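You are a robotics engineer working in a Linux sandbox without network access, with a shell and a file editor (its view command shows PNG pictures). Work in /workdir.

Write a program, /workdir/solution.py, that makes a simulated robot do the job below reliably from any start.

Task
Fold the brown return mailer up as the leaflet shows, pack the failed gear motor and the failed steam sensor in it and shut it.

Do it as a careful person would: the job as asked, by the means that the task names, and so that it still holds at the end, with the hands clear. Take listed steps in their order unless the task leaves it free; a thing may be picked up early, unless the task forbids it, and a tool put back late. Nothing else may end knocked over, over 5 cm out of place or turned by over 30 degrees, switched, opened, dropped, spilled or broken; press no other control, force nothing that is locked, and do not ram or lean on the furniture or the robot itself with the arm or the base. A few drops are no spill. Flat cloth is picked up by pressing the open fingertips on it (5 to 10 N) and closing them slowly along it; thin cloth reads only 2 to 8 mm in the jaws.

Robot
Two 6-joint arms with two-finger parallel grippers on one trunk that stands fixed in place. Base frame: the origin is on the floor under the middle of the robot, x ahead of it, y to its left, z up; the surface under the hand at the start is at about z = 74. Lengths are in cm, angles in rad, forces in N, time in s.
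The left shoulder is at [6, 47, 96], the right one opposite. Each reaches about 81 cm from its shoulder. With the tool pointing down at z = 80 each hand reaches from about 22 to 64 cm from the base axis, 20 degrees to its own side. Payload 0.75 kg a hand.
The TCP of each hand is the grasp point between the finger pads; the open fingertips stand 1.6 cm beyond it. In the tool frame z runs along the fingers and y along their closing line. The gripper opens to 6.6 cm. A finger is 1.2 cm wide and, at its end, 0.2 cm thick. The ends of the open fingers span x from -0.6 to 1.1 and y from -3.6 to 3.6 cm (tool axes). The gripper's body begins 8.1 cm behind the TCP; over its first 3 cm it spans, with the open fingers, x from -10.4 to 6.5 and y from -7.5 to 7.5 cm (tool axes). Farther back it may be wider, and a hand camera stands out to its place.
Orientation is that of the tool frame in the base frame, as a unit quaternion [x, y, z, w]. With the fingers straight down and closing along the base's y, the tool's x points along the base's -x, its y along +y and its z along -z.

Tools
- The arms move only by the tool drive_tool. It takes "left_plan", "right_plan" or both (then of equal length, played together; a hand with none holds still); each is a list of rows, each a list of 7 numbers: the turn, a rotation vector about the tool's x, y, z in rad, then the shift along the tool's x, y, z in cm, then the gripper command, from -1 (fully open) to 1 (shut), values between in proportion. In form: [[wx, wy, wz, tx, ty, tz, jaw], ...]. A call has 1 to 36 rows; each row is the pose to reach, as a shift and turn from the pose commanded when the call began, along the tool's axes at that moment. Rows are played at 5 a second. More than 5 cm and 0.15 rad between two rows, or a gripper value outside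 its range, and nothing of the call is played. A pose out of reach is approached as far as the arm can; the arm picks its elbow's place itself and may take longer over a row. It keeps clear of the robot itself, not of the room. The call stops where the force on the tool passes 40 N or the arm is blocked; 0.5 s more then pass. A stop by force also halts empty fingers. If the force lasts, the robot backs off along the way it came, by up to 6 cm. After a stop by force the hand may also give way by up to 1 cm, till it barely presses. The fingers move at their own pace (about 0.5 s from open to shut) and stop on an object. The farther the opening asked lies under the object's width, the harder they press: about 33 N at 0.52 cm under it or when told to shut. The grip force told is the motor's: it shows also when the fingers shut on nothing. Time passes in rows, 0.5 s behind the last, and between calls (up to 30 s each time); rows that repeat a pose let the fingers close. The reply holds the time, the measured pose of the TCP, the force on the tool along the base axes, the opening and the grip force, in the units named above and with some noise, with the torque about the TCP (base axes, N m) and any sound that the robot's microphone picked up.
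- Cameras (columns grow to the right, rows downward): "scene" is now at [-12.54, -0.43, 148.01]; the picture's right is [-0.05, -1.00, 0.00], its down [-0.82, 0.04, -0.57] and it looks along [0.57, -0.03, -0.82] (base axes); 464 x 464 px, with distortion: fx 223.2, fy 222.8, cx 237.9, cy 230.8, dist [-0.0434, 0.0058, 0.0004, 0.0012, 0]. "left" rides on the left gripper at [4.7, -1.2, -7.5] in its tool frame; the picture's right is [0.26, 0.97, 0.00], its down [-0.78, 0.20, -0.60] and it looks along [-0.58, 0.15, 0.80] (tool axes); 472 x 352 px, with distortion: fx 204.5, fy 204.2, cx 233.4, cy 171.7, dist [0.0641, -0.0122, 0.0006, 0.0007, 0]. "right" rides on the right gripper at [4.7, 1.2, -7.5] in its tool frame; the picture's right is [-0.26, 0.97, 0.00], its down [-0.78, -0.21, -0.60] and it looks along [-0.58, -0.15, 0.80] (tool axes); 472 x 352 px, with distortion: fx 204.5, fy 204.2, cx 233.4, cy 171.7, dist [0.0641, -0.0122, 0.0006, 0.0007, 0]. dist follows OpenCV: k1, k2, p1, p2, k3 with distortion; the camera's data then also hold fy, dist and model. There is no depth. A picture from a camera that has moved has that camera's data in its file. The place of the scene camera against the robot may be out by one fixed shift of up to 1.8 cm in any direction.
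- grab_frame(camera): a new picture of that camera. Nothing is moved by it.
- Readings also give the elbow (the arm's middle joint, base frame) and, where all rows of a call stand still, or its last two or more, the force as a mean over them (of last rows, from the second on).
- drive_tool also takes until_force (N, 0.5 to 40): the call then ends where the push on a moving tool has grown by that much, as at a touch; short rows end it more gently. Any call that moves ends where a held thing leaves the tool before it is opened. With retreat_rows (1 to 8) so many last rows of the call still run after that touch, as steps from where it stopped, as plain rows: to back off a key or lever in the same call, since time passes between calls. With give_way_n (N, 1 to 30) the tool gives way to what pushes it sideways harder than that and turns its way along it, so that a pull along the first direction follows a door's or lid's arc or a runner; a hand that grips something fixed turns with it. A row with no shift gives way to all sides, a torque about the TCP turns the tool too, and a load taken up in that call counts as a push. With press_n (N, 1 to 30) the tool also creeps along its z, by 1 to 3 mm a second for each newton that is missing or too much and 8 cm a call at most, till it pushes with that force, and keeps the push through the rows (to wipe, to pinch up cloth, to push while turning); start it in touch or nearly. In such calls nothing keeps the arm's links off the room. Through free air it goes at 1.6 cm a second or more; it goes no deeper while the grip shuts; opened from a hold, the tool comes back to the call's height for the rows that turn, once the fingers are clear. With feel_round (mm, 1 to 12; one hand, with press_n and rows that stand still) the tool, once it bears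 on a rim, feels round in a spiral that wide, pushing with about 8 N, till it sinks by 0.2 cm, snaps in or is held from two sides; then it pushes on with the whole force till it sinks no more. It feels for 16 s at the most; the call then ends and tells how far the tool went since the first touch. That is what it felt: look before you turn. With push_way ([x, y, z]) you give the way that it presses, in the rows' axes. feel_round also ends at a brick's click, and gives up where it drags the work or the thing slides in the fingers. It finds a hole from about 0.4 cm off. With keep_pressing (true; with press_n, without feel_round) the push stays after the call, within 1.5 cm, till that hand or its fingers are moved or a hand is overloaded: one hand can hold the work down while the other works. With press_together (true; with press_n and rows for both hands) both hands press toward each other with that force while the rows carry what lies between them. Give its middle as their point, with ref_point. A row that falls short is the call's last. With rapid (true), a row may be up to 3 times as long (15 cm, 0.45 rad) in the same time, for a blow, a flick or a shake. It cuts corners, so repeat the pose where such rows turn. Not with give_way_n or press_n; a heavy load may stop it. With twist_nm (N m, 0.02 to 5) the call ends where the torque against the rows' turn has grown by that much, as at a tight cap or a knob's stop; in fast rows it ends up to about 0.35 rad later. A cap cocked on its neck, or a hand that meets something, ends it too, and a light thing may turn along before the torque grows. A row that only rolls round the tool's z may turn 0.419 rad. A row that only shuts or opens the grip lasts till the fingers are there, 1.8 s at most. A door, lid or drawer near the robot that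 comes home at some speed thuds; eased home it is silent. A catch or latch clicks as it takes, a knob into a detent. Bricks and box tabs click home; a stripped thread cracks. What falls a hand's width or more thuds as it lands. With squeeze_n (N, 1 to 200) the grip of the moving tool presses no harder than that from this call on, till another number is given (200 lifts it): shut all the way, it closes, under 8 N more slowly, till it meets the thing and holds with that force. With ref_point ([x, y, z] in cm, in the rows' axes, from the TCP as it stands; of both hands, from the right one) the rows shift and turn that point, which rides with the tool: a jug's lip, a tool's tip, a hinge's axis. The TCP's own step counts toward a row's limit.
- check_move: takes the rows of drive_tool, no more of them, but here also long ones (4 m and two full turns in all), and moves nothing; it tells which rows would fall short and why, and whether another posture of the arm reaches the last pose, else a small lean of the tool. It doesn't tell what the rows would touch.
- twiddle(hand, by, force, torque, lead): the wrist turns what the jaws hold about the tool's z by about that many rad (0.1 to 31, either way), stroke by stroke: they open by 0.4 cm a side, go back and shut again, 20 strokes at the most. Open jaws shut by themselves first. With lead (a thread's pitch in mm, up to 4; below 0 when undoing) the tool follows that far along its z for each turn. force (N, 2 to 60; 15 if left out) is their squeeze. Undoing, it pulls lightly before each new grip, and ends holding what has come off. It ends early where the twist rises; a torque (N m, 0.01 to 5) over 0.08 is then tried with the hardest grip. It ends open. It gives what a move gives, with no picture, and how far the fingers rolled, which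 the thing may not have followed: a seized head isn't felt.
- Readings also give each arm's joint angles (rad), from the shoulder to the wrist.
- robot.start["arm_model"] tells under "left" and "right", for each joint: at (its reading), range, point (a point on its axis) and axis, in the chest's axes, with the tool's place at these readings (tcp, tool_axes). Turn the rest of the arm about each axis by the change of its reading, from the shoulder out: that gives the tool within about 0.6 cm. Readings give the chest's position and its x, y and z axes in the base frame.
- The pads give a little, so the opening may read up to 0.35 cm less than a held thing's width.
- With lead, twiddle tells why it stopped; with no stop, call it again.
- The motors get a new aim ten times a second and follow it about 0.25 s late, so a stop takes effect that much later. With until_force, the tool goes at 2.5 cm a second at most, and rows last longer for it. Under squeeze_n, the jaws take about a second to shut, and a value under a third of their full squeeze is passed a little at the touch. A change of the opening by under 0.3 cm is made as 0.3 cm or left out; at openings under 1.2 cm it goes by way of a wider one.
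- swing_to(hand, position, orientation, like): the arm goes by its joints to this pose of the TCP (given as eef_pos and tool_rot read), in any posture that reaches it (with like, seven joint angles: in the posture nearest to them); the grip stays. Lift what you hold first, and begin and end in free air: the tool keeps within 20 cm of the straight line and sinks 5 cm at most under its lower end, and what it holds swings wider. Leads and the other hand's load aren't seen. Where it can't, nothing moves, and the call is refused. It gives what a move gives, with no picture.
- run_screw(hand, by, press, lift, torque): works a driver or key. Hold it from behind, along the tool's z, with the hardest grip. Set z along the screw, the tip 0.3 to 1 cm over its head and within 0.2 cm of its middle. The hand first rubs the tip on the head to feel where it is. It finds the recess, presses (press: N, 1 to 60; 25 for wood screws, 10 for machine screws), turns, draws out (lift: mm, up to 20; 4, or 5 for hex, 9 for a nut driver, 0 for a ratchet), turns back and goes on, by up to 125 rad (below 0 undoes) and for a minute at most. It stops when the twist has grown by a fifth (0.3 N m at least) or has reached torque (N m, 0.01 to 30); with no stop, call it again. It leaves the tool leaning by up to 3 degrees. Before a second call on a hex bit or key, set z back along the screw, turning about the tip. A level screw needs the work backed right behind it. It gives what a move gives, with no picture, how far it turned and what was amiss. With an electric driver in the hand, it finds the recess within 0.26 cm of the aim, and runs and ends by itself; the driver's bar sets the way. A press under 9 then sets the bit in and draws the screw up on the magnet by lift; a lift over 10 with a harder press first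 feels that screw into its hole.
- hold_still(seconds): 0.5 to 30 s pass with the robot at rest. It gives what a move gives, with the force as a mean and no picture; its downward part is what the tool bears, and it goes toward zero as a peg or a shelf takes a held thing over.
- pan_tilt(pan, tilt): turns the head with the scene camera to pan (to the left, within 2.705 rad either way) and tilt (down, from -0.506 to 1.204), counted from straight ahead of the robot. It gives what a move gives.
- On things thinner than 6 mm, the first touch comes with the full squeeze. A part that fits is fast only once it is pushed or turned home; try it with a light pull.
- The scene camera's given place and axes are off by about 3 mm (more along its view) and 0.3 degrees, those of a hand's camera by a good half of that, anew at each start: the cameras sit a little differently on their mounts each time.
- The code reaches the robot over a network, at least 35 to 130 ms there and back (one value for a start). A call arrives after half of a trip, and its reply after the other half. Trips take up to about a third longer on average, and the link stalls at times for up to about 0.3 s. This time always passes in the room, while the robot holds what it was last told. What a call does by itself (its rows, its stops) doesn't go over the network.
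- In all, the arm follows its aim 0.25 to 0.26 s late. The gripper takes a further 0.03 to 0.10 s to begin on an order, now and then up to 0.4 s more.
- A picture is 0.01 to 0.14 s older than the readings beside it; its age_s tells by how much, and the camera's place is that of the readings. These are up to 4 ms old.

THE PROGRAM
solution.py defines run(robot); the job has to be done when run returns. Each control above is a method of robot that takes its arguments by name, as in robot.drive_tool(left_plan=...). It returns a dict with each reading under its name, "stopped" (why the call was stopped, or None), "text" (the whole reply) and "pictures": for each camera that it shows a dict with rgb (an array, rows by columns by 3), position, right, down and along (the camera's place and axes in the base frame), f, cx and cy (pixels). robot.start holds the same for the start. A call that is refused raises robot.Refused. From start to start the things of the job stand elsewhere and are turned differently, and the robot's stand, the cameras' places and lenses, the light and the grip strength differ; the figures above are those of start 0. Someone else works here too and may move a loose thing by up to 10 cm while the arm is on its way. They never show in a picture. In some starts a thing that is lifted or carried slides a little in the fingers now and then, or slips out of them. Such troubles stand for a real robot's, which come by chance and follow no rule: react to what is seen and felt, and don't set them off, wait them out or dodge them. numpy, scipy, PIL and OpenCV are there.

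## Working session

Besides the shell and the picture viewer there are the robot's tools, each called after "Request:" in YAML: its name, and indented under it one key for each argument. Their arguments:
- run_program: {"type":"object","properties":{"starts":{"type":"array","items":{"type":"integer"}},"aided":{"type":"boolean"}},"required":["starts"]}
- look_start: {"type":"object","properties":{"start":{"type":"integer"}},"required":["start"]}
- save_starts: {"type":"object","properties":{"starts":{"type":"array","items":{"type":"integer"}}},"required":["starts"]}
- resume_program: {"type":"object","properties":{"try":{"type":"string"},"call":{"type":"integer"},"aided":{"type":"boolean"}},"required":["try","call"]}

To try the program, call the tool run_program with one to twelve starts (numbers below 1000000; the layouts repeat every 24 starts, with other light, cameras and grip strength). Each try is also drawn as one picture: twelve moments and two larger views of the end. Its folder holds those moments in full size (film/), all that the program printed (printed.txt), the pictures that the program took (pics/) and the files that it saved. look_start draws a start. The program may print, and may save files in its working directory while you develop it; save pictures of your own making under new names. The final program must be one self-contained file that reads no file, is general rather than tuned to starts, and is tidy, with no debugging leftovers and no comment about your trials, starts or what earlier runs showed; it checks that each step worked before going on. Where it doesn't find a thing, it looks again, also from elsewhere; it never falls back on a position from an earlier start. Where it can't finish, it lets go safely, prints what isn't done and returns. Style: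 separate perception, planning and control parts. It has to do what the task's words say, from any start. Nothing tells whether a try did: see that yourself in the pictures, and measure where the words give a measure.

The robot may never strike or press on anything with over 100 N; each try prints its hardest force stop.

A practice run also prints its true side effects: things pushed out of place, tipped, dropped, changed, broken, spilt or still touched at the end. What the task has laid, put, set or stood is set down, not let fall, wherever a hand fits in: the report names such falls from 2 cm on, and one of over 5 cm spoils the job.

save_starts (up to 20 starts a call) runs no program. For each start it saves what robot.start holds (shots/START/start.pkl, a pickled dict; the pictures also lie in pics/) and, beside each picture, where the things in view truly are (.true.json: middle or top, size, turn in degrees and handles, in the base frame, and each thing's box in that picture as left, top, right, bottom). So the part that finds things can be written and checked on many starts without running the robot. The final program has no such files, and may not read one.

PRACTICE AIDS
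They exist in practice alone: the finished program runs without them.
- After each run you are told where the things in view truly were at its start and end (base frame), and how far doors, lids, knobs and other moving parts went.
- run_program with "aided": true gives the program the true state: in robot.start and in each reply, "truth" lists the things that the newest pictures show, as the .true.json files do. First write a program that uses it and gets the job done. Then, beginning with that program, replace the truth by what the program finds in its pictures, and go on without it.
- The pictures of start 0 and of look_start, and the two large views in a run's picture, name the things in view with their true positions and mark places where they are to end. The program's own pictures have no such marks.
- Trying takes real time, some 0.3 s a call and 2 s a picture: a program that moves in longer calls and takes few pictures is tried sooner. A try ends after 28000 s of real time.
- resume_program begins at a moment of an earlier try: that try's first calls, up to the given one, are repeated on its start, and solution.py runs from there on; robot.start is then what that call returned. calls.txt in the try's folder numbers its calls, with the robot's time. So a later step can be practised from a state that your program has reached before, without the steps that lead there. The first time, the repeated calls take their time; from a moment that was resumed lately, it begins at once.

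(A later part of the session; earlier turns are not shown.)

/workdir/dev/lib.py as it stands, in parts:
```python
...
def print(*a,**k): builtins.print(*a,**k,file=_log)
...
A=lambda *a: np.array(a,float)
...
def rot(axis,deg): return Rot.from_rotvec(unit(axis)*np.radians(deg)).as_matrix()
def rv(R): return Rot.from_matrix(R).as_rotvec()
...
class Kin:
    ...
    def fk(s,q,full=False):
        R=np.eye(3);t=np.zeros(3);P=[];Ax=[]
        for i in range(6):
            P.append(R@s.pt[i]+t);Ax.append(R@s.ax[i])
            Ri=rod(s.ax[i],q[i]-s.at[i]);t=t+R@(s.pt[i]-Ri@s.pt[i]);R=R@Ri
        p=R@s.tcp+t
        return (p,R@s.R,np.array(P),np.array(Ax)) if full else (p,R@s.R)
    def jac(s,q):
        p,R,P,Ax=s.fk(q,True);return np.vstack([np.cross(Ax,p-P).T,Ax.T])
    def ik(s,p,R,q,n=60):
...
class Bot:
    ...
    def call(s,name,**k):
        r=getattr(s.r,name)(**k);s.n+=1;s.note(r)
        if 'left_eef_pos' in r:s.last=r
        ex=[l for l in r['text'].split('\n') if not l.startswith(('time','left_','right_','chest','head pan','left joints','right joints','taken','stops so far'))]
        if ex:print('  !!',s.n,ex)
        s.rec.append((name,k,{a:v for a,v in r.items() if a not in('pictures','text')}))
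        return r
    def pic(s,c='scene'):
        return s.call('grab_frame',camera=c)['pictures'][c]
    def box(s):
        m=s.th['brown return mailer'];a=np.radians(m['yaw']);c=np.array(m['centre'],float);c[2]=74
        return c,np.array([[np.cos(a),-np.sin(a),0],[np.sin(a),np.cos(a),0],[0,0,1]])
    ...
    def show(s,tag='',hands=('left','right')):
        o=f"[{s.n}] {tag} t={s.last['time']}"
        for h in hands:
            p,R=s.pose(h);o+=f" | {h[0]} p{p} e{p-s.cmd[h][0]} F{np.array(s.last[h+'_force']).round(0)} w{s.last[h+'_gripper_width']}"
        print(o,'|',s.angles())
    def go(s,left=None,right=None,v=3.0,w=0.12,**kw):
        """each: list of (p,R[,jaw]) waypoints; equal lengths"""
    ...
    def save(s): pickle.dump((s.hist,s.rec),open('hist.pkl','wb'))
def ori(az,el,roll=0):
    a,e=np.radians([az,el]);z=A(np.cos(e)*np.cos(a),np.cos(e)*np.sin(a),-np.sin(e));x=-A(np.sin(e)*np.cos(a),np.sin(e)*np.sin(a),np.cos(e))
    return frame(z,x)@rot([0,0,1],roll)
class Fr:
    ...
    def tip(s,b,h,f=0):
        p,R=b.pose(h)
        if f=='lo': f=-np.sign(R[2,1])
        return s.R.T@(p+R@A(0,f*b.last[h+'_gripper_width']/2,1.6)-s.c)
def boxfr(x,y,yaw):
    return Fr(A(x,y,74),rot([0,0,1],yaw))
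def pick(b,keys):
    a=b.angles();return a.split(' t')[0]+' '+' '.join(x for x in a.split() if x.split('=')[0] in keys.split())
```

```bash
cd /workdir; cat runs/008*/log.txt
```

```text
2  L [-9.69  0.17  2.87] [1. 0. 2.] R [9.78 0.21 2.7 ] [0. 0. 3.] [35.1, -1.9, 74.1] -82.0 F=0 lfe=-0 rfe=-0
4  L [-9.98  0.13  0.63] [-3.  4.  8.] R [9.79 0.2  1.12] [-7. -8. 16.] [35.1, -1.9, 74.1] -82.0 F=0 lfe=0 rfe=0
5 slid L [-8.94 -1.01  0.57] [-7.  1.  7.] R [ 9.7  -0.25  1.08] [-10. -10.  16.] [35.8, -1.5, 74.1] -83.0 lfe=0 rfe=0
6  L [-9.95 -0.07  2.21] [ 5. -4. -5.] R [10.   -0.22  2.27] [ 3.  2. -5.] [35.8, -1.5, 74.2] -83.0 lfe=0 rfe=0
  !! 7 ["right hand out of reach, approached as far as the arm can: row 7 (row 7: the arm would meet the robot's body; short by 0.8 cm and 0.0 rad)"]
7  L [-2.87  2.06  0.57] [-6. 10. 15.] R [  4.48 -10.51   2.52] [10.  6. -8.] [35.8, -1.5, 74.1] -83.0 F=0 lfe=0 rfe=0
  !! 9 ["right hand out of reach, approached as far as the arm can: row 1 (row 1: the arm would meet the robot's body; short by 2.9 cm and 0.017 rad)"]
9 down L [-2.83  2.08  0.55] [-7.  9. 14.] R [  4.49 -10.52   2.52] [10.  6. -7.] [35.8, -1.5, 74.1] -83.0 F=0 lfe=0 rfe=0
  !! 10 ["right hand out of reach, approached as far as the arm can: row 1 (row 1: the arm would meet the robot's body; short by 2.4 cm and 0.017 rad)"]
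10  L [-2.82  2.09  0.55] [-5.  8. 13.] R [  4.5  -10.51   2.53] [10.  6. -7.] [35.8, -1.5, 74.1] -83.0 F=0 lfe=0 rfe=0
  !! 11 ["right hand out of reach, approached as far as the arm can: row 1 (row 1: the arm would meet the robot's body; short by 2.4 cm and 0.035 rad)"]
11 press L [-2.81  2.1   0.55] [-7.  8. 14.] R [  4.51 -10.52   2.53] [10.  6. -7.] [35.8, -1.6, 74.1] -83.0 F=0 lfe=0 rfe=0
  !! 12 ["right hand out of reach, approached as far as the arm can: row 1 (row 1: the arm would meet the robot's body; short by 1.5 cm and 0.035 rad)"]
12 10 L [-2.78  2.09  0.56] [-6.  8. 13.] R [  4.52 -10.52   2.54] [ 9.  5. -7.] [35.8, -1.6, 74.1] -83.0 F=0 lfe=0 rfe=0
13 20 L [-2.77  2.09  0.56] [-5.  7. 13.] R [  3.71 -10.65   2.71] [-1. -4.  4.] [35.8, -1.6, 74.1] -83.0 F=0 lfe=0 rfe=0
14 30 L [-2.76  2.1   0.56] [-5.  7. 14.] R [  3.69 -10.87   2.65] [-1. -1. -2.] [35.8, -1.6, 74.1] -83.0 F=0 lfe=0 rfe=0
15 45 L [-2.76  2.1   0.56] [-5.  8. 13.] R [  3.66 -10.25   3.42] [-1.  0. -4.] [35.8, -1.6, 74.1] -83.0 F=0 lfe=0 rfe=0
16 release L [-2.75  2.1   0.56] [-5.  7. 13.] R [  3.33 -11.99   5.97] [ 4.  5. -5.] [35.8, -1.6, 74.1] -83.0 F=0 lfe=0 rfe=0
17 3s L [-2.73  2.11  0.56] [-5.  6. 13.] R [  3.4  -12.04   5.97] [ 4.  5. -5.] [35.8, -1.6, 74.1] -83.0 F=0 lfe=0 rfe=0
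18  L [-2.73  2.11  0.56] [-5.  6. 13.] R [  3.4  -12.04   5.97] [ 4.  5. -5.] [35.8, -1.6, 74.1] -83.0 F=0 lfe=0 rfe=0
  !! 19 ["right hand out of reach, approached as far as the arm can: row 7 (row 7: the arm would meet the robot's body; short by 1.1 cm and 0.0 rad)"]
19 70 L [-2.72  2.14  0.56] [-5.  6. 13.] R [  3.22 -14.03   3.48] [ 1. -0.  4.] [35.8, -1.6, 74.1] -83.0 F=0 lfe=0 rfe=0
  !! 20 ["right hand out of reach, approached as far as the arm can: row 17 (row 17: the arm would meet the robot's body; short by 0.9 cm and 0.0 rad)"]
20 back L [-2.7   2.15  0.56] [-4.  6. 13.] R [  4.17 -10.     1.09] [6. 4. 1.] [35.9, -1.6, 74.1] -83.0 F=-0 lfe=0 rfe=0
21 3s L [-2.69  2.16  0.56] [-5.  6. 12.] R [  4.07 -10.57   0.97] [ 4.  3. -2.] [35.9, -1.6, 74.1] -83.0 F=-0 lfe=0 rfe=0
  !! 22 ["right hand out of reach, approached as far as the arm can: row 1 (row 1: the arm would meet the robot's body; short by 1.0 cm and 0.0 rad)"]
22 90 L [-2.69  2.16  0.56] [-3.  6. 12.] R [  4.09 -10.57   0.96] [ 3.  3. -2.] [35.9, -1.6, 74.1] -83.0 F=-0 lfe=0 rfe=0
  !! 23 ["right hand out of reach, approached as far as the arm can: row 18 (row 18: the arm would meet the robot's body; short by 0.8 cm and 0.0 rad)"]
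23 back L [-2.67  2.18  0.56] [-3.  6. 12.] R [  4.08 -10.62   0.91] [ 3.  4. -4.] [35.9, -1.6, 74.1] -83.0 F=0 lfe=0 rfe=0
24 3s L [-2.65  2.18  0.57] [-4.  5. 11.] R [  4.12 -10.62   0.92] [ 5.  4. -3.] [35.9, -1.7, 74.1] -83.0 F=0 lfe=0 rfe=0
  !! 25 ["right hand out of reach, approached as far as the arm can: row 1 (row 1: the arm would meet the robot's body; short by 0.8 cm and 0.0 rad)"]
25 110 L [-2.65  2.18  0.57] [-4.  6. 12.] R [  4.17 -10.64   0.93] [ 4.  5. -6.] [35.9, -1.7, 74.1] -83.0 F=0 lfe=0 rfe=0
  !! 26 ["right hand out of reach, approached as far as the arm can: row 21 (row 21: the arm would meet the robot's body; short by 0.7 cm and 0.0 rad)"]
26 back L [-2.62  2.2   0.57] [-4.  4. 10.] R [  4.   -10.56   1.37] [ 4.  4. -4.] [35.9, -1.7, 74.1] -83.0 F=0 lfe=0 rfe=0
27 3s L [-2.62  2.2   0.57] [-4.  4. 11.] R [  4.05 -10.55   1.38] [ 4.  5. -4.] [35.9, -1.7, 74.1] -83.0 F=0 lfe=0 rfe=0
  !! 28 ["right hand out of reach, approached as far as the arm can: row 1 (row 1: the arm would meet the robot's body; short by 0.9 cm and 0.0 rad)"]
28 130 L [-2.61  2.2   0.57] [-3.  4. 10.] R [  4.09 -10.55   1.36] [ 5.  4. -4.] [35.9, -1.7, 74.1] -83.0 F=0 lfe=0 rfe=0
  !! 29 ["right hand out of reach, approached as far as the arm can: row 24 (row 24: the arm would meet the robot's body; short by 0.8 cm and 0.0 rad)"]
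29 back L [-2.6   2.21  0.57] [-3.  4. 11.] R [  3.9  -10.49   1.41] [ 4.  3. -3.] [35.9, -1.7, 74.1] -83.0 F=0 lfe=0 rfe=0
30 3s L [-2.59  2.22  0.57] [-3.  4. 10.] R [  3.97 -10.51   1.41] [ 5.  4. -3.] [35.9, -1.7, 74.1] -83.0 F=0 lfe=0 rfe=0
  !! 31 ["right hand out of reach, approached as far as the arm can: row 1 (row 1: the arm would meet the robot's body; short by 0.9 cm and 0.0 rad)"]
31 150 L [-2.59  2.22  0.57] [-3.  4. 10.] R [  3.98 -10.51   1.41] [ 4.  2. -3.] [35.9, -1.7, 74.1] -83.0 F=0 lfe=0 rfe=0
  !! 32 ["right hand out of reach, approached as far as the arm can: row 27 (row 27: the arm would meet the robot's body; short by 0.9 cm and 0.0 rad)"]
32 back L [-2.59  2.23  0.58] [-2.  3. 10.] R [  3.85 -10.49   1.23] [ 4.  3. -3.] [35.9, -1.7, 74.1] -83.0 F=0 lfe=0 rfe=0
33 3s L [-2.59  2.23  0.58] [-3.  2. 10.] R [  3.89 -10.49   1.22] [ 4.  4. -2.] [36.0, -1.7, 74.1] -83.0 F=0 lfe=0 rfe=0
35 20s L [-2.56  2.24  0.58] [-1.  3.  9.] R [  4.01 -10.5    1.25] [ 3.  2. -2.] [36.0, -1.7, 74.1] -83.0 F=0 lfe=0 rfe=0
112.20224666595459
```

```bash
cd /workdir; cat > solution.py <<'E'
import sys,time; sys.path.insert(0,'/workdir/dev')
from lib import *
def run(robot):
    b=Bot(robot);F=Fr(*b.box());t0=time.time()
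    OL=ori(15,55);OR=ori(190,50)
    def sh(t): print(b.n,t,'L',F.tip(b,'left'),np.round(b.last['left_force']),pick(b,'F lfe rfe'))
    b.go(left=F([-4,-12,12],OL),right=F([4,1,12],OR))
    b.go(left=F([-4,-12,2],OL),right=F([4,1,2],OR));sh('');b.pic()
    def arc(a,r,x=-4): return F([x,-4.9-r*np.cos(np.radians(a)),0.8+r*np.sin(np.radians(a))],OL)
    b.go(left=F([-4,-12,0],OL),right=F([4,1,-0.3],OR));sh('down')
    z=F.tip(b,'left')[2]-0.3
    b.go(left=F([-4,-11,z],OL));sh('')
    b.go(left=F([-4,-9.5,z],OL));sh('press')
    for a in (10,20,30,45):
        b.go(left=arc(a,4.8));sh(a)
    b.go(left=arc(45,8));sh('release')
    b.call('hold_still',seconds=2);sh('2s')
    b.pic();sh('')
    for top in (70,90,110,130,150):
        b.go(left=[F([-4,-13,1.5],OL),arc(5,4)]+[arc(a,4) for a in range(20,top+1,10)],v=2);sh(top)
        if top==110:b.pic()
        b.go(left=[arc(a,4) for a in range(top,9,-20)]+[F([-4,-13,1.5],OL)],v=2);sh('back')
    b.pic();b.call('hold_still',seconds=10);sh('10s');print(time.time()-t0);b.save()
E
```

```text
(no output)
```

Request:
run_program:
  starts: [2]
  aided: true

```text
start 2: the program ran to its end; ended at 55 s after 26 calls; force stops 0; side effects: wr box is still touched; picture: runs/009_start2/film.png
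truly, at the start (base frame, cm): brown return mailer middle [39.8, -1.9, 74.1], turned -121.0 degrees; failed gear motor middle [48.8, 31.7, 74.9], turned 27.0 degrees; brown return mailer inside top [40.2, -2.1, 74.3], turned -121.0 degrees; failed steam sensor middle [36.8, -23.9, 74.9], turned -167.0 degrees; brown return mailer right inner wall middle [30.7, -17.0, 74.1], turned to -0.0 degrees (shut 90.0, open 0.0); brown return mailer right wall top middle [32.3, -14.3, 74.1], turned to -0.0 degrees (shut 90.0, open 0.0); brown return mailer right back ear middle [41.2, -14.5, 74.1], turned to 0.0 degrees (shut 90.0, open 0.0); brown return mailer right outer wall middle [34.0, -11.5, 74.1], turned to -0.0 degrees (shut 90.0, open 0.0); brown return mailer right lid wing middle [48.2, -17.9, 74.1], turned to 0.0 degrees (shut 90.0, open 0.0); brown return mailer right front ear middle [28.1, -6.6, 74.1], turned to -0.0 degrees (shut 90.0, open 0.0); brown return mailer back wall middle [46.5, -5.9, 74.1], turned to -0.0 degrees (shut 90.0, open 0.0); brown return mailer lid middle [53.1, -9.9, 74.1], turned to -0.0 degrees (shut 90.0, open 0.0); brown return mailer front wall middle [33.2, 2.1, 74.1], turned to 0.0 degrees (shut 90.0, open 0.0); brown return mailer left front ear middle [38.5, 10.7, 74.1], turned to -0.0 degrees (shut 90.0, open 0.0); brown return mailer tuck flap middle [59.3, -13.6, 74.1], turned to -0.0 degrees (shut 90.0, open 0.0); brown return mailer left back ear middle [51.6, 2.8, 74.1], turned to 0.0 degrees (shut 90.0, open 0.0)
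truly, at the end (base frame, cm): brown return mailer middle [40.2, -1.8, 74.1], turned -122.0 degrees; failed gear motor middle [48.8, 31.7, 74.9], turned 27.0 degrees; brown return mailer inside top [40.6, -2.0, 74.3], turned -122.0 degrees; failed steam sensor middle [36.8, -23.9, 74.9], turned -167.0 degrees; brown return mailer right outer wall middle [34.2, -11.3, 74.2], turned to 0.1 degrees (shut 90.0, open 0.0); brown return mailer front wall middle [33.7, 2.4, 74.2], turned to 0.0 degrees (shut 90.0, open 0.0); brown return mailer right back ear middle [41.2, -14.4, 74.2], turned to 0.1 degrees (shut 90.0, open 0.0); brown return mailer back wall middle [46.8, -6.0, 74.1], turned to 0.0 degrees (shut 90.0, open 0.0); brown return mailer left front ear middle [39.2, 10.9, 74.2], turned to 0.1 degrees (shut 90.0, open 0.0); brown return mailer right wall top middle [32.4, -14.0, 74.2], turned to -0.0 degrees (shut 90.0, open 0.0); brown return mailer right front ear middle [28.3, -6.2, 74.2], turned to 0.3 degrees (shut 90.0, open 0.0); brown return mailer right inner wall middle [30.7, -16.7, 74.2], turned to -0.0 degrees (shut 90.0, open 0.0); brown return mailer right lid wing middle [48.2, -17.9, 74.2], turned to 0.0 degrees (shut 90.0, open 0.0); brown return mailer lid middle [53.2, -10.1, 74.2], turned to -0.0 degrees (shut 90.0, open 0.0); brown return mailer left outer wall middle [46.3, 7.7, 74.2], turned to 0.1 degrees (shut 90.0, open 0.0); brown return mailer left back ear middle [52.1, 2.6, 74.2], turned to 0.0 degrees (shut 90.0, open 0.0)
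truly, parts that move: brown return mailer right inner wall turns from 90 (shut) to 0 (open) degrees: -0 at the start, -0 to -0 on the way, -0 at the end; brown return mailer right wall top turns from 90 (shut) to 0 (open) degrees: -0 at the start, -0 to -0 on the way, -0 at the end; brown return mailer right back ear turns from 90 (shut) to 0 (open) degrees: 0 at the start, 0 to 0.1 on the way, 0.1 at the end; brown return mailer right outer wall turns from 90 (shut) to 0 (open) degrees: -0 at the start, -0 to 0.1 on the way, 0.1 at the end; brown return mailer right lid wing turns from 90 (shut) to 0 (open) degrees: 0 at the start, 0 to 0 on the way, 0 at the end; brown return mailer right front ear turns from 90 (shut) to 0 (open) degrees: -0 at the start, -0 to 0.3 on the way, 0.3 at the end; brown return mailer back wall turns from 90 (shut) to 0 (open) degrees: -0 at the start, -0 to -0 on the way, 0 at the end; brown return mailer lid turns from 90 (shut) to 0 (open) degrees: -0 at the start, -0 to -0 on the way, -0 at the end
```

```bash
cd /workdir; cut -c1-170 runs/009*/log.txt
```

```text
2  L [ -3.89 -11.8    2.45] [-1.  1.  2.] [39.8, -1.9, 74.1] -121.0 F=0 lfe=-0 rfe=-0
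4 down L [ -3.94 -12.02   0.32] [-3.  2.  3.] [39.9, -1.9, 74.1] -121.0 F=0 lfe=-0 rfe=0
5  L [ -3.78 -11.22   0.29] [-6.  5.  3.] [39.9, -1.9, 74.1] -121.0 F=0 lfe=-0 rfe=0
6 press L [ -2.89 -10.47   0.26] [-12.  10.  10.] [40.1, -1.9, 74.1] -122.0 F=-0 lfe=0 rfe=0
7 10 L [ -3.73 -10.14   0.67] [ 1. -2. -4.] [40.1, -1.9, 74.1] -122.0 F=0 lfe=0 rfe=0
8 20 L [ -4.03 -10.     1.37] [-1.  0. -5.] [40.1, -1.9, 74.1] -122.0 F=0 lfe=0 rfe=0
9 30 L [-3.99 -9.62  2.07] [-2.  0. -5.] [40.1, -1.9, 74.1] -122.0 F=0 lfe=0 rfe=0
10 45 L [-3.96 -8.91  3.  ] [-1. -1. -5.] [40.1, -1.9, 74.1] -122.0 F=0 lfe=0 rfe=0
11 release L [ -4.08 -10.32   5.84] [ 5. -4. -4.] [40.1, -1.9, 74.1] -122.0 F=0 lfe=0 rfe=0
12 2s L [ -4.05 -10.4    5.88] [ 5. -4. -4.] [40.1, -1.9, 74.1] -122.0 F=0 lfe=0 rfe=0
13  L [ -4.05 -10.4    5.88] [ 5. -4. -4.] [40.1, -1.9, 74.1] -122.0 F=0 lfe=0 rfe=0
14 70 L [-3.88 -6.66  4.13] [-4.  2. -1.] [40.1, -1.9, 74.1] -122.0 F=0 lfe=0 rfe=0
15 back L [ -4.04 -12.93   0.9 ] [ 6. -4. -5.] [40.2, -1.9, 74.1] -122.0 F=0 lfe=0 rfe=0
16 90 L [-3.88 -5.07  4.92] [-6.  4.  2.] [40.2, -1.9, 74.1] -122.0 F=0 lfe=0 rfe=0
17 back L [ -4.02 -12.94   0.9 ] [ 5. -5. -5.] [40.2, -1.9, 74.1] -122.0 F=0 lfe=0 rfe=0
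18 110 L [-3.89 -3.7   4.75] [-7.  5.  2.] [40.2, -1.8, 74.1] -122.0 F=0 lfe=0 rfe=0
20 back L [ -4.   -12.98   0.91] [ 5. -4. -5.] [40.2, -1.8, 74.1] -122.0 F=0 lfe=0 rfe=0
21 130 L [-3.88 -2.5   4.  ] [-7.  5.  2.] [40.2, -1.8, 74.1] -122.0 F=0 lfe=0 rfe=0
22 back L [ -4.11 -12.95   0.93] [ 5. -4. -5.] [40.2, -1.8, 74.1] -122.0 F=0 lfe=0 rfe=0
23 150 L [-3.8  -1.59  2.98] [-7.  6.  2.] [40.2, -1.8, 74.1] -122.0 F=0 lfe=0 rfe=0
24 back L [ -4.07 -12.89   0.92] [ 6. -4. -5.] [40.2, -1.8, 74.1] -122.0 F=0 lfe=0 rfe=0
26 10s L [ -4.05 -13.     0.99] [ 3. -3. -3.] [40.2, -1.8, 74.1] -122.0 F=0 lfe=0 rfe=0
71.1839325428009
```

```bash
cd /workdir; cat > solution.py <<'E'
import sys,time; sys.path.insert(0,'/workdir/dev')
from lib import *
def run(robot):
    b=Bot(robot);F=Fr(*b.box());t0=time.time()
    OL=rot([1,0,0],15)@ori(0,65);OR=ori(190,50)
    def sh(t): print(b.n,t,'L',F.tip(b,'left','lo'),np.round(b.last['left_force']),pick(b,'F lfe rfe'))
    L=lambda p:F(p,OL,-1,'lo')
    b.go(left=L([-4,-12,12]),right=F([5,1,12],OR))
    b.go(left=L([-4,-12,2]),right=F([5,1,2],OR));sh('');b.pic()
    def arc(a,r,x=-4): return L([x,-4.9-r*np.cos(np.radians(a)),0.8+r*np.sin(np.radians(a))])
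    b.go(left=L([-4,-12,-0.2]),right=F([5,1,-0.3],OR));sh('down')
    z=F.tip(b,'left','lo')[2]-0.3
    b.go(left=L([-4,-11,z]));sh('')
    b.go(left=L([-4,-9.5,z]));sh('press');b.pic('left')
    for a in (10,20,30,45):
        b.go(left=arc(a,4.8));sh(a)
    b.go(left=arc(45,8));sh('release')
    b.call('hold_still',seconds=2);sh('2s')
    b.pic('left');sh('')
    for top in (70,90,110,130,150):
        b.go(left=[L([-4,-13,1.5]),arc(5,4)]+[arc(a,4) for a in range(20,top+1,10)],v=2);sh(top)
        if top==110:b.pic('left')
        b.go(left=[arc(a,4) for a in range(top,9,-20)]+[L([-4,-13,1.5])],v=2);sh('back')
    b.pic();b.call('hold_still',seconds=5);sh('5s');print(time.time()-t0);b.save()
E
```

```text
(no output)
```

Request:
run_program:
  starts: [2]
  aided: true

```text
start 2: the program ran to its end; ended at 50 s after 27 calls; force stops 0; side effects: wr box is still touched; picture: runs/010_start2/film.png
truly, at the start (base frame, cm): brown return mailer middle [39.8, -1.9, 74.1], turned -121.0 degrees; failed gear motor middle [48.8, 31.7, 74.9], turned 27.0 degrees; brown return mailer inside top [40.2, -2.1, 74.3], turned -121.0 degrees; failed steam sensor middle [36.8, -23.9, 74.9], turned -167.0 degrees; brown return mailer right inner wall middle [30.7, -17.0, 74.1], turned to -0.0 degrees (shut 90.0, open 0.0); brown return mailer right wall top middle [32.3, -14.3, 74.1], turned to -0.0 degrees (shut 90.0, open 0.0); brown return mailer right back ear middle [41.2, -14.5, 74.1], turned to 0.0 degrees (shut 90.0, open 0.0); brown return mailer right outer wall middle [34.0, -11.5, 74.1], turned to -0.0 degrees (shut 90.0, open 0.0); brown return mailer right lid wing middle [48.2, -17.9, 74.1], turned to 0.0 degrees (shut 90.0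, open 0.0); brown return mailer right front ear middle [28.1, -6.6, 74.1], turned to -0.0 degrees (shut 90.0, open 0.0); brown return mailer back wall middle [46.5, -5.9, 74.1], turned to -0.0 degrees (shut 90.0, open 0.0); brown return mailer lid middle [53.1, -9.9, 74.1], turned to -0.0 degrees (shut 90.0, open 0.0); brown return mailer front wall middle [33.2, 2.1, 74.1], turned to 0.0 degrees (shut 90.0, open 0.0); brown return mailer left front ear middle [38.5, 10.7, 74.1], turned to -0.0 degrees (shut 90.0, open 0.0); brown return mailer tuck flap middle [59.3, -13.6, 74.1], turned to -0.0 degrees (shut 90.0, open 0.0); brown return mailer left back ear middle [51.6, 2.8, 74.1], turned to 0.0 degrees (shut 90.0, open 0.0)
truly, at the end (base frame, cm): brown return mailer middle [40.2, -1.7, 74.1], turned -122.0 degrees; failed gear motor middle [48.8, 31.7, 74.9], turned 27.0 degrees; brown return mailer inside top [40.5, -1.9, 74.3], turned -122.0 degrees; failed steam sensor middle [36.8, -23.9, 74.9], turned -167.0 degrees; brown return mailer right outer wall middle [34.2, -11.3, 74.2], turned to 0.1 degrees (shut 90.0, open 0.0); brown return mailer front wall middle [33.6, 2.4, 74.2], turned to 1.0 degrees (shut 90.0, open 0.0); brown return mailer left front ear middle [39.1, 10.9, 74.2], turned to 0.0 degrees (shut 90.0, open 0.0); brown return mailer right back ear middle [41.3, -14.4, 74.2], turned to 0.1 degrees (shut 90.0, open 0.0); brown return mailer right wall top middle [32.4, -14.0, 74.2], turned to -0.0 degrees (shut 90.0, open 0.0); brown return mailer back wall middle [46.8, -5.9, 74.2], turned to 0.0 degrees (shut 90.0, open 0.0); brown return mailer right front ear middle [28.3, -6.2, 74.2], turned to 0.0 degrees (shut 90.0, open 0.0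); brown return mailer right inner wall middle [30.8, -16.7, 74.2], turned to -0.0 degrees (shut 90.0, open 0.0); brown return mailer left outer wall middle [46.1, 7.8, 74.2], turned to 0.1 degrees (shut 90.0, open 0.0); brown return mailer right lid wing middle [48.3, -17.8, 74.2], turned to 0.0 degrees (shut 90.0, open 0.0); brown return mailer lid middle [53.2, -9.9, 74.2], turned to -0.0 degrees (shut 90.0, open 0.0); brown return mailer left inner wall middle [49.5, 13.2, 74.2], turned to -0.0 degrees (shut 90.0, open 0.0)
truly, parts that move: brown return mailer right inner wall turns from 90 (shut) to 0 (open) degrees: -0 at the start, -0 to -0 on the way, -0 at the end; brown return mailer right wall top turns from 90 (shut) to 0 (open) degrees: -0 at the start, -0 to -0 on the way, -0 at the end; brown return mailer right back ear turns from 90 (shut) to 0 (open) degrees: 0 at the start, 0 to 0.1 on the way, 0.1 at the end; brown return mailer right outer wall turns from 90 (shut) to 0 (open) degrees: -0 at the start, -0 to 0.1 on the way, 0.1 at the end; brown return mailer right lid wing turns from 90 (shut) to 0 (open) degrees: 0 at the start, 0 to 0 on the way, 0 at the end; brown return mailer right front ear turns from 90 (shut) to 0 (open) degrees: -0 at the start, -0 to -0 on the way, 0 at the end; brown return mailer back wall turns from 90 (shut) to 0 (open) degrees: -0 at the start, -0 to -0 on the way, 0 at the end; brown return mailer lid turns from 90 (shut) to 0 (open) degrees: -0 at the start, -0 to -0 on the way, -0 at the end
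```

```bash
cd /workdir; cut -c1-170 runs/010*/log.txt
```

```text
2  L [ -3.91 -11.67   2.51] [ 0. -1.  2.] [39.8, -1.9, 74.1] -121.0 F=0 lfe=-0 rfe=-0
4 down L [ -3.93 -11.79   0.22] [-1.  0.  3.] [39.9, -1.9, 74.1] -121.0 F=0 lfe=-0 rfe=0
5  L [ -3.83 -11.19   0.11] [-7.  5.  2.] [39.9, -1.9, 74.1] -121.0 F=0 lfe=-0 rfe=0
6 press L [ -3.82 -10.74   0.08] [-16.  22.  17.] [39.9, -1.9, 74.1] -121.0 F=-0 lfe=0 rfe=0
8 10 L [ -3.9  -10.73   0.15] [-3.  1. -6.] [39.9, -1.9, 74.1] -122.0 F=0 lfe=0 rfe=0
9 20 L [ -3.99 -10.07   1.31] [-2.  0. -4.] [40.0, -1.9, 74.1] -122.0 F=1 lfe=0 rfe=0
10 30 L [-4.03 -9.67  1.99] [-0.  1. -5.] [40.0, -1.9, 74.1] -122.0 F=1 lfe=0 rfe=0
11 45 L [-4.03 -8.93  2.91] [-1. -1. -4.] [40.1, -1.9, 74.1] -122.0 F=1 lfe=0 rfe=0
12 release L [ -4.02 -10.34   5.71] [ 6. -6. -4.] [40.1, -1.9, 74.1] -122.0 F=1 lfe=0 rfe=0
13 2s L [ -4.04 -10.46   5.74] [ 5. -4. -3.] [40.1, -1.8, 74.1] -122.0 F=1 lfe=0 rfe=0
14  L [ -4.04 -10.46   5.74] [ 5. -4. -3.] [40.1, -1.8, 74.1] -122.0 F=1 lfe=0 rfe=0
15 70 L [-3.88 -6.49  4.68] [-6.  6.  2.] [40.1, -1.8, 74.1] -122.0 F=1 lfe=0 rfe=0
16 back L [ -4.1  -12.96   0.88] [ 5. -6. -4.] [40.1, -1.8, 74.1] -122.0 F=1 lfe=0 rfe=0
17 90 L [-3.85 -5.05  4.92] [-6.  5.  2.] [40.1, -1.8, 74.1] -122.0 F=1 lfe=0 rfe=0
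18 back L [ -4.12 -12.94   0.92] [ 5. -5. -3.] [40.1, -1.8, 74.1] -122.0 F=1 lfe=0 rfe=0
19 110 L [-3.85 -3.76  4.68] [-6.  6.  2.] [40.1, -1.8, 74.1] -122.0 F=1 lfe=0 rfe=0
21 back L [ -3.99 -12.97   0.88] [ 6. -5. -5.] [40.1, -1.8, 74.1] -122.0 F=1 lfe=0 rfe=0
22 130 L [-3.87 -2.6   4.01] [-7.  6.  2.] [40.1, -1.8, 74.1] -122.0 F=1 lfe=0 rfe=0
23 back L [ -4.14 -12.91   0.88] [ 4. -6. -4.] [40.1, -1.8, 74.1] -122.0 F=1 lfe=0 rfe=0
24 150 L [-3.78 -1.57  2.89] [-7.  7.  3.] [40.1, -1.7, 74.1] -122.0 F=1 lfe=0 rfe=0
25 back L [ -4.01 -12.93   0.83] [ 5. -5. -5.] [40.1, -1.7, 74.1] -122.0 F=1 lfe=0 rfe=0
27 5s L [ -4.04 -13.     0.89] [ 5. -4. -4.] [40.2, -1.7, 74.1] -122.0 F=1 lfe=0 rfe=0
65.14761447906494
```

```bash
cd /workdir; cat > tmp/kp.py <<'E'
import sys;sys.path.insert(0,'/workdir/dev')
from lib import *;import glob
for run,st in (('007',23),('009',2),('010',2)):
    hist,rec=pickle.load(open(glob.glob(f'runs/{run}*/hist.pkl')[0],'rb'))
    am=pickle.load(open(f'shots/{st}/start.pkl','rb'))['arm_model']
    for h in('left','right'):
        K=Kin(am[h]);D=[];T=[];E=[];M=[];qp=None
        for n,cmd,jaw in hist:
            r=rec[n-1][2];q=np.array(r[h+'_joint angles'])[Kin.J]
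            pm,Rm=np.array(r[h+'_eef_pos']),Rot.from_quat(r[h+'_tool_rot']).as_matrix()
            p,R=K.fk(q);E.append(np.r_[pm-p,np.degrees(rv(Rm@R.T))])
            qc,e=K.ik(*cmd[h],q);J=K.jac(q);J[:3]/=100
            D.append(qc-q);T.append(-J.T@np.r_[r[h+'_force'],r[h+'_wrist_torque']])
            M.append(np.zeros(6) if qp is None else q-qp);qp=q
        D=np.array(D);T=np.array(T);M=np.array(M)
        print(run,h,'fk err',np.mean(E,0),np.std(E,0))
        if len(D) and D.std(0).min()>1e-3:
          for j in range(6):
            k=np.polyfit(D[:,j],T[:,j],1);mv=np.abs(M[:,j])>0.01
            print('  j',j,'kp,off',k,'res',np.std(T[:,j]-np.polyval(k,D[:,j])).round(2),'| moving: lag mrad +',np.median(D[M[:,j]>0.01,j]*1e3).round(1),'-',np.median(D[M[:,j]<-0.01,j]*1e3).round(1),'tau',np.median(T[M[:,j]>0.01,j]).round(2),np.median(T[M[:,j]<-0.01,j]).round(2))
E
python3 tmp/kp.py 2>/dev/null
```

```text
007 left fk err [-0.03 -0.01  0.   -0.    0.04  0.  ] [0.04 0.03 0.03 0.04 0.05 0.09]
  j 0 kp,off [46.36 -0.15] res 0.29 | moving: lag mrad + nan - nan tau nan nan
  j 1 kp,off [363.49  -2.25] res 0.56 | moving: lag mrad + 18.7 - nan tau 3.44 nan
  j 2 kp,off [74.73 -0.14] res 0.26 | moving: lag mrad + 2.2 - nan tau 0.65 nan
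  j 3 kp,off [ 2.26 -0.03] res 0.03 | moving: lag mrad + 30.0 - nan tau 0.05 nan
  j 4 kp,off [155.63   0.08] res 0.2 | moving: lag mrad + nan - -4.3 tau nan -0.38
  j 5 kp,off [0.98 0.05] res 0.02 | moving: lag mrad + nan - -27.7 tau nan 0.05
007 right fk err [-0.01 -0.    0.01  0.03  0.04  0.02] [0.02 0.03 0.02 0.06 0.08 0.05]
  j 0 kp,off [78.31 -0.14] res 0.65 | moving: lag mrad + -2.1 - nan tau -0.6 nan
  j 1 kp,off [61.68 -0.17] res 0.36 | moving: lag mrad + 14.9 - -16.9 tau 0.9 -1.04
  j 2 kp,off [175.02  -0.84] res 0.6 | moving: lag mrad + -3.4 - nan tau -0.65 nan
  j 3 kp,off [44.44  0.25] res 0.32 | moving: lag mrad + 3.2 - 8.2 tau 0.54 0.4
  j 4 kp,off [194.48   0.64] res 0.86 | moving: lag mrad + nan - -6.4 tau nan -0.89
  j 5 kp,off [6.61 0.02] res 0.04 | moving: lag mrad + -7.2 - -5.2 tau -0.06 0.01
009 left fk err [ 0.02  0.01 -0.01 -0.02  0.    0.01] [0.03 0.03 0.03 0.06 0.08 0.07]
  j 0 kp,off [124.5    0.19] res 0.62 | moving: lag mrad + -0.3 - -3.9 tau 0.86 -0.96
  j 1 kp,off [56.95 -0.36] res 0.64 | moving: lag mrad + 8.3 - -18.4 tau -0.25 -0.95
  j 2 kp,off [182.29  -0.75] res 0.4 | moving: lag mrad + 13.4 - -7.8 tau 1.58 -2.16
  j 3 kp,off [-10.88   0.18] res 0.2 | moving: lag mrad + 9.8 - 0.1 tau -0.14 0.21
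  j 4 kp,off [ 3.41 -0.26] res 1.13 | moving: lag mrad + 3.2 - -2.8 tau -1.24 1.06
  j 5 kp,off [-6.68 -0.05] res 0.05 | moving: lag mrad + -2.1 - -9.0 tau -0.05 0.06
009 right fk err [-0.    0.01  0.01  0.02 -0.03  0.01] [0.05 0.02 0.04 0.09 0.05 0.06]
  j 0 kp,off [3.64 0.02] res 0.33 | moving: lag mrad + nan - nan tau nan nan
  j 1 kp,off [307.72  -0.72] res 0.55 | moving: lag mrad + 17.8 - nan tau 3.94 nan
  j 2 kp,off [161.98  -0.83] res 0.35 | moving: lag mrad + 7.1 - 5.4 tau -0.2 0.24
  j 3 kp,off [ 4.53 -0.18] res 0.04 | moving: lag mrad + 46.8 - nan tau 0.05 nan
  j 4 kp,off [-62.42  -0.69] res 0.14 | moving: lag mrad + nan - -3.0 tau nan -0.27
  j 5 kp,off [1.93 0.1 ] res 0.02 | moving: lag mrad + nan - -42.4 tau nan 0.03
010 left fk err [ 0.    0.01 -0.01  0.01  0.   -0.02] [0.04 0.03 0.05 0.07 0.06 0.03]
  j 0 kp,off [149.25  -0.05] res 0.37 | moving: lag mrad + 3.2 - -2.8 tau 0.52 -0.71
  j 1 kp,off [62.49 -0.12] res 0.88 | moving: lag mrad + 7.2 - -20.6 tau -0.07 -0.67
  j 2 kp,off [199.06  -0.73] res 0.49 | moving: lag mrad + 14.1 - -8.0 tau 1.72 -2.18
  j 3 kp,off [-9.77  0.09] res 0.24 | moving: lag mrad + 5.0 - -6.0 tau -0.11 0.15
  j 4 kp,off [78.93 -0.25] res 1.27 | moving: lag mrad + 1.2 - -5.0 tau -1.3 0.97
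  j 5 kp,off [-6.27 -0.01] res 0.06 | moving: lag mrad + 3.2 - -2.7 tau -0.06 0.06
010 right fk err [-0.02  0.01 -0.02 -0.02  0.01 -0.01] [0.02 0.03 0.03 0.05 0.07 0.07]
  j 0 kp,off [38.47  0.03] res 0.31 | moving: lag mrad + nan - nan tau nan nan
  j 1 kp,off [289.46  -1.07] res 0.51 | moving: lag mrad + 19.2 - nan tau 3.98 nan
  j 2 kp,off [194.92  -0.97] res 0.34 | moving: lag mrad + 5.0 - 4.3 tau -0.25 0.06
  j 3 kp,off [ 5.85 -0.17] res 0.07 | moving: lag mrad + 35.6 - nan tau 0.07 nan
  j 4 kp,off [-11.22  -0.62] res 0.25 | moving: lag mrad + 6.7 - 8.9 tau -0.81 -0.01
  j 5 kp,off [-7.07 -0.19] res 0.02 | moving: lag mrad + nan - -32.8 tau nan 0.04
```

```bash
cd /workdir; python3 - <<'E'
s=open('solution.py').read()
s=s.replace("""    b.go(left=L([-4,-9.5,z]));sh('press');b.pic('left')
    for a in (10,20,30,45):
        b.go(left=arc(a,4.8));sh(a)""","""    b.go(left=L([-4,-9.5,z+0.3]));sh('press')
    for y,dz in ((-8.7,0.8),(-8.3,1.3),(-8,2),(-7.7,3),(-7,4)):
        b.go(left=L([-4,y,z+dz]));sh(dz)
    b.pic('left')""")
open('solution.py','w').write(s)
E
```

```text
(no output)
```

Request:
run_program:
  starts: [2]
  aided: true

```text
start 2: the program ran to its end; ended at 52 s after 28 calls; force stops 0; side effects: wr box is still touched; picture: runs/011_start2/film.png
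truly, at the start (base frame, cm): brown return mailer middle [39.8, -1.9, 74.1], turned -121.0 degrees; failed gear motor middle [48.8, 31.7, 74.9], turned 27.0 degrees; brown return mailer inside top [40.2, -2.1, 74.3], turned -121.0 degrees; failed steam sensor middle [36.8, -23.9, 74.9], turned -167.0 degrees; brown return mailer right inner wall middle [30.7, -17.0, 74.1], turned to -0.0 degrees (shut 90.0, open 0.0); brown return mailer right wall top middle [32.3, -14.3, 74.1], turned to -0.0 degrees (shut 90.0, open 0.0); brown return mailer right back ear middle [41.2, -14.5, 74.1], turned to 0.0 degrees (shut 90.0, open 0.0); brown return mailer right outer wall middle [34.0, -11.5, 74.1], turned to -0.0 degrees (shut 90.0, open 0.0); brown return mailer right lid wing middle [48.2, -17.9, 74.1], turned to 0.0 degrees (shut 90.0, open 0.0); brown return mailer right front ear middle [28.1, -6.6, 74.1], turned to -0.0 degrees (shut 90.0, open 0.0); brown return mailer back wall middle [46.5, -5.9, 74.1], turned to -0.0 degrees (shut 90.0, open 0.0); brown return mailer lid middle [53.1, -9.9, 74.1], turned to -0.0 degrees (shut 90.0, open 0.0); brown return mailer front wall middle [33.2, 2.1, 74.1], turned to 0.0 degrees (shut 90.0, open 0.0); brown return mailer left front ear middle [38.5, 10.7, 74.1], turned to -0.0 degrees (shut 90.0, open 0.0); brown return mailer tuck flap middle [59.3, -13.6, 74.1], turned to -0.0 degrees (shut 90.0, open 0.0); brown return mailer left back ear middle [51.6, 2.8, 74.1], turned to 0.0 degrees (shut 90.0, open 0.0)
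truly, at the end (base frame, cm): brown return mailer middle [40.9, -2.1, 74.1], turned -127.0 degrees; failed gear motor middle [48.8, 31.7, 74.9], turned 27.0 degrees; brown return mailer inside top [41.2, -2.3, 74.3], turned -127.0 degrees; failed steam sensor middle [36.8, -23.9, 74.9], turned -167.0 degrees; brown return mailer right outer wall middle [34.2, -11.1, 74.2], turned to 0.1 degrees (shut 90.0, open 0.0); brown return mailer front wall middle [34.7, 2.5, 74.2], turned to 1.0 degrees (shut 90.0, open 0.0); brown return mailer right back ear middle [41.0, -14.8, 74.2], turned to 0.1 degrees (shut 90.0, open 0.0); brown return mailer right wall top middle [32.3, -13.7, 74.2], turned to -0.0 degrees (shut 90.0, open 0.0); brown return mailer back wall middle [47.2, -6.7, 74.2], turned to 0.0 degrees (shut 90.0, open 0.0); brown return mailer right front ear middle [28.7, -5.6, 74.2], turned to 0.1 degrees (shut 90.0, open 0.0); brown return mailer right inner wall middle [30.4, -16.2, 74.2], turned to -0.0 degrees (shut 90.0, open 0.0); brown return mailer right lid wing middle [47.8, -18.8, 74.2], turned to 0.0 degrees (shut 90.0, open 0.0); brown return mailer left outer wall middle [47.6, 6.9, 74.2], turned to 0.1 degrees (shut 90.0, open 0.0); brown return mailer lid middle [53.3, -11.3, 74.2], turned to -0.0 degrees (shut 90.0, open 0.0); brown return mailer left back ear middle [53.1, 1.5, 74.2], turned to 0.0 degrees (shut 90.0, open 0.0); brown return mailer left inner wall middle [51.4, 12.1, 74.2], turned to 0.0 degrees (shut 90.0, open 0.0)
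truly, parts that move: brown return mailer right inner wall turns from 90 (shut) to 0 (open) degrees: -0 at the start, -0 to -0 on the way, -0 at the end; brown return mailer right wall top turns from 90 (shut) to 0 (open) degrees: -0 at the start, -0 to -0 on the way, -0 at the end; brown return mailer right back ear turns from 90 (shut) to 0 (open) degrees: 0 at the start, 0 to 0.1 on the way, 0.1 at the end; brown return mailer right outer wall turns from 90 (shut) to 0 (open) degrees: -0 at the start, -0 to 0.1 on the way, 0.1 at the end; brown return mailer right lid wing turns from 90 (shut) to 0 (open) degrees: 0 at the start, 0 to 0 on the way, 0 at the end; brown return mailer right front ear turns from 90 (shut) to 0 (open) degrees: -0 at the start, -0 to 0.1 on the way, 0.1 at the end; brown return mailer back wall turns from 90 (shut) to 0 (open) degrees: -0 at the start, -0 to 0.1 on the way, 0 at the end; brown return mailer lid turns from 90 (shut) to 0 (open) degrees: -0 at the start, -0 to -0 on the way, -0 at the end
```

```bash
cd /workdir; cut -c1-170 runs/011*/log.txt
```

```text
2  L [ -3.86 -11.64   2.6 ] [ 1. -2.  2.] [39.8, -1.9, 74.1] -121.0 F=0 lfe=-0 rfe=-0
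4 down L [ -3.9  -11.76   0.3 ] [-1.  0.  2.] [39.9, -1.9, 74.1] -121.0 F=0 lfe=-0 rfe=0
5  L [ -3.91 -11.09   0.16] [-6.  5.  2.] [39.9, -1.9, 74.1] -121.0 F=0 lfe=-0 rfe=0
6 press L [ -3.76 -10.74   0.09] [-13.  17.   9.] [39.9, -1.9, 74.1] -121.0 F=-0 lfe=-0 rfe=0
7 0.8 L [-4.06 -9.43  0.48] [-5.  6.  2.] [40.8, -2.2, 74.1] -127.0 F=1 lfe=0 rfe=0
8 1.3 L [-3.86 -8.63  1.07] [-5.  4.  1.] [40.8, -2.2, 74.1] -127.0 F=1 lfe=0 rfe=0
9 2 L [-3.88 -8.42  1.39] [-2.  3. -2.] [40.8, -2.2, 74.1] -127.0 F=1 lfe=0 rfe=0
10 3 L [-3.97 -8.3   1.73] [-1. -1. -4.] [40.9, -2.2, 74.1] -127.0 F=1 lfe=0 rfe=0
11 4 L [-3.98 -7.66  2.73] [ 0. -0. -5.] [40.9, -2.2, 74.1] -127.0 F=1 lfe=0 rfe=0
13 release L [ -4.07 -10.49   5.68] [ 6. -6. -3.] [40.9, -2.2, 74.1] -127.0 F=1 lfe=0 rfe=0
14 2s L [ -4.09 -10.56   5.7 ] [ 5. -6. -3.] [40.9, -2.2, 74.1] -127.0 F=1 lfe=0 rfe=0
15  L [ -4.09 -10.56   5.7 ] [ 5. -6. -3.] [40.9, -2.2, 74.1] -127.0 F=1 lfe=0 rfe=0
16 70 L [-3.86 -6.44  4.65] [-6.  5.  2.] [40.9, -2.2, 74.1] -127.0 F=1 lfe=0 rfe=0
17 back L [ -4.03 -12.93   0.88] [ 5. -5. -4.] [40.9, -2.1, 74.1] -127.0 F=1 lfe=0 rfe=0
18 90 L [-3.89 -5.02  5.02] [-7.  6.  2.] [40.9, -2.1, 74.1] -127.0 F=1 lfe=0 rfe=0
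19 back L [ -4.05 -12.95   0.81] [ 5. -5. -5.] [40.9, -2.1, 74.1] -127.0 F=1 lfe=0 rfe=0
20 110 L [-3.88 -3.69  4.67] [-7.  6.  2.] [40.9, -2.1, 74.1] -127.0 F=1 lfe=0 rfe=0
22 back L [ -4.06 -13.01   0.9 ] [ 4. -4. -5.] [40.9, -2.1, 74.1] -127.0 F=1 lfe=0 rfe=0
23 130 L [-3.87 -2.52  3.96] [-6.  6.  1.] [40.9, -2.1, 74.1] -127.0 F=1 lfe=0 rfe=0
24 back L [ -4.07 -13.     0.89] [ 6. -5. -4.] [40.9, -2.1, 74.1] -127.0 F=1 lfe=0 rfe=0
25 150 L [-3.77 -1.58  2.92] [-8.  7.  1.] [40.9, -2.1, 74.1] -127.0 F=1 lfe=0 rfe=0
26 back L [ -4.06 -13.01   0.91] [ 5. -5. -4.] [40.9, -2.1, 74.1] -127.0 F=1 lfe=0 rfe=0
28 5s L [ -4.08 -13.07   0.97] [ 4. -4. -3.] [40.9, -2.1, 74.1] -127.0 F=1 lfe=0 rfe=0
61.242812395095825
```

```bash
cd /workdir; cat > solution.py <<'E'
import sys,time; sys.path.insert(0,'/workdir/dev')
from lib import *
def run(robot):
    b=Bot(robot);F=boxfr(36,0,-90);H=('left','right')
    K={h:Kin(robot.start['arm_model'][h]) for h in H};pickle.dump(robot.start['arm_model'],open('am.pkl','wb'))
    O={'left':ori(20,60),'right':ori(160,60)};P={'left':A(-27,-6,0),'right':A(27,-6,0)}
    b.go(**{h:F(P[h]*[0.7,0,0]+[0,0,14],O[h]) for h in H})
    q0={h:np.array(b.last[h+'_joint angles'])[Kin.J] for h in H}
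    rng=np.random.default_rng(0);d=np.zeros(6)
    for i in range(10):
        d=np.clip(d+0.07*np.where(d>0.05,-1,np.where(d<-0.05,1,rng.choice([-1,1],6))),-1,1)
        b.go(**{h:[K[h].fk(q0[h]+d)]*3 for h in H},v=2)
    P={'left':A(-8,2,0),'right':A(8,2,0)};O={'left':ori(10,55),'right':ori(170,55)}
    b.go(**{h:[F(P[h]+[0,0,12],O[h]),F(P[h]+[0,0,2],O[h])] for h in H})
    for e in ((0,0,-0.3),(0,0,-1),(0.5,0,-1),(-0.5,0,-1),(0,0.7,-1),(0,-0.7,-1),(0,0,-1.5),(0.6,0.6,-1.5),(-0.6,-0.6,-1.5),(0,0,-0.5),(0,0,2)):
        b.go(**{h:[F(P[h]+A(*e)*[1 if h=='left' else -1,1,1],O[h])]*3 for h in H})
        b.show()
    b.save()
E
cat > tmp/kp.py <<'E'
import sys;sys.path.insert(0,'/workdir/dev')
from lib import *;import glob,matplotlib
E
python3 -c "import matplotlib" 
```

```text
Traceback (most recent call last):
  File "<string>", line 1, in <module>
    import matplotlib
ModuleNotFoundError: No module named 'matplotlib'
```

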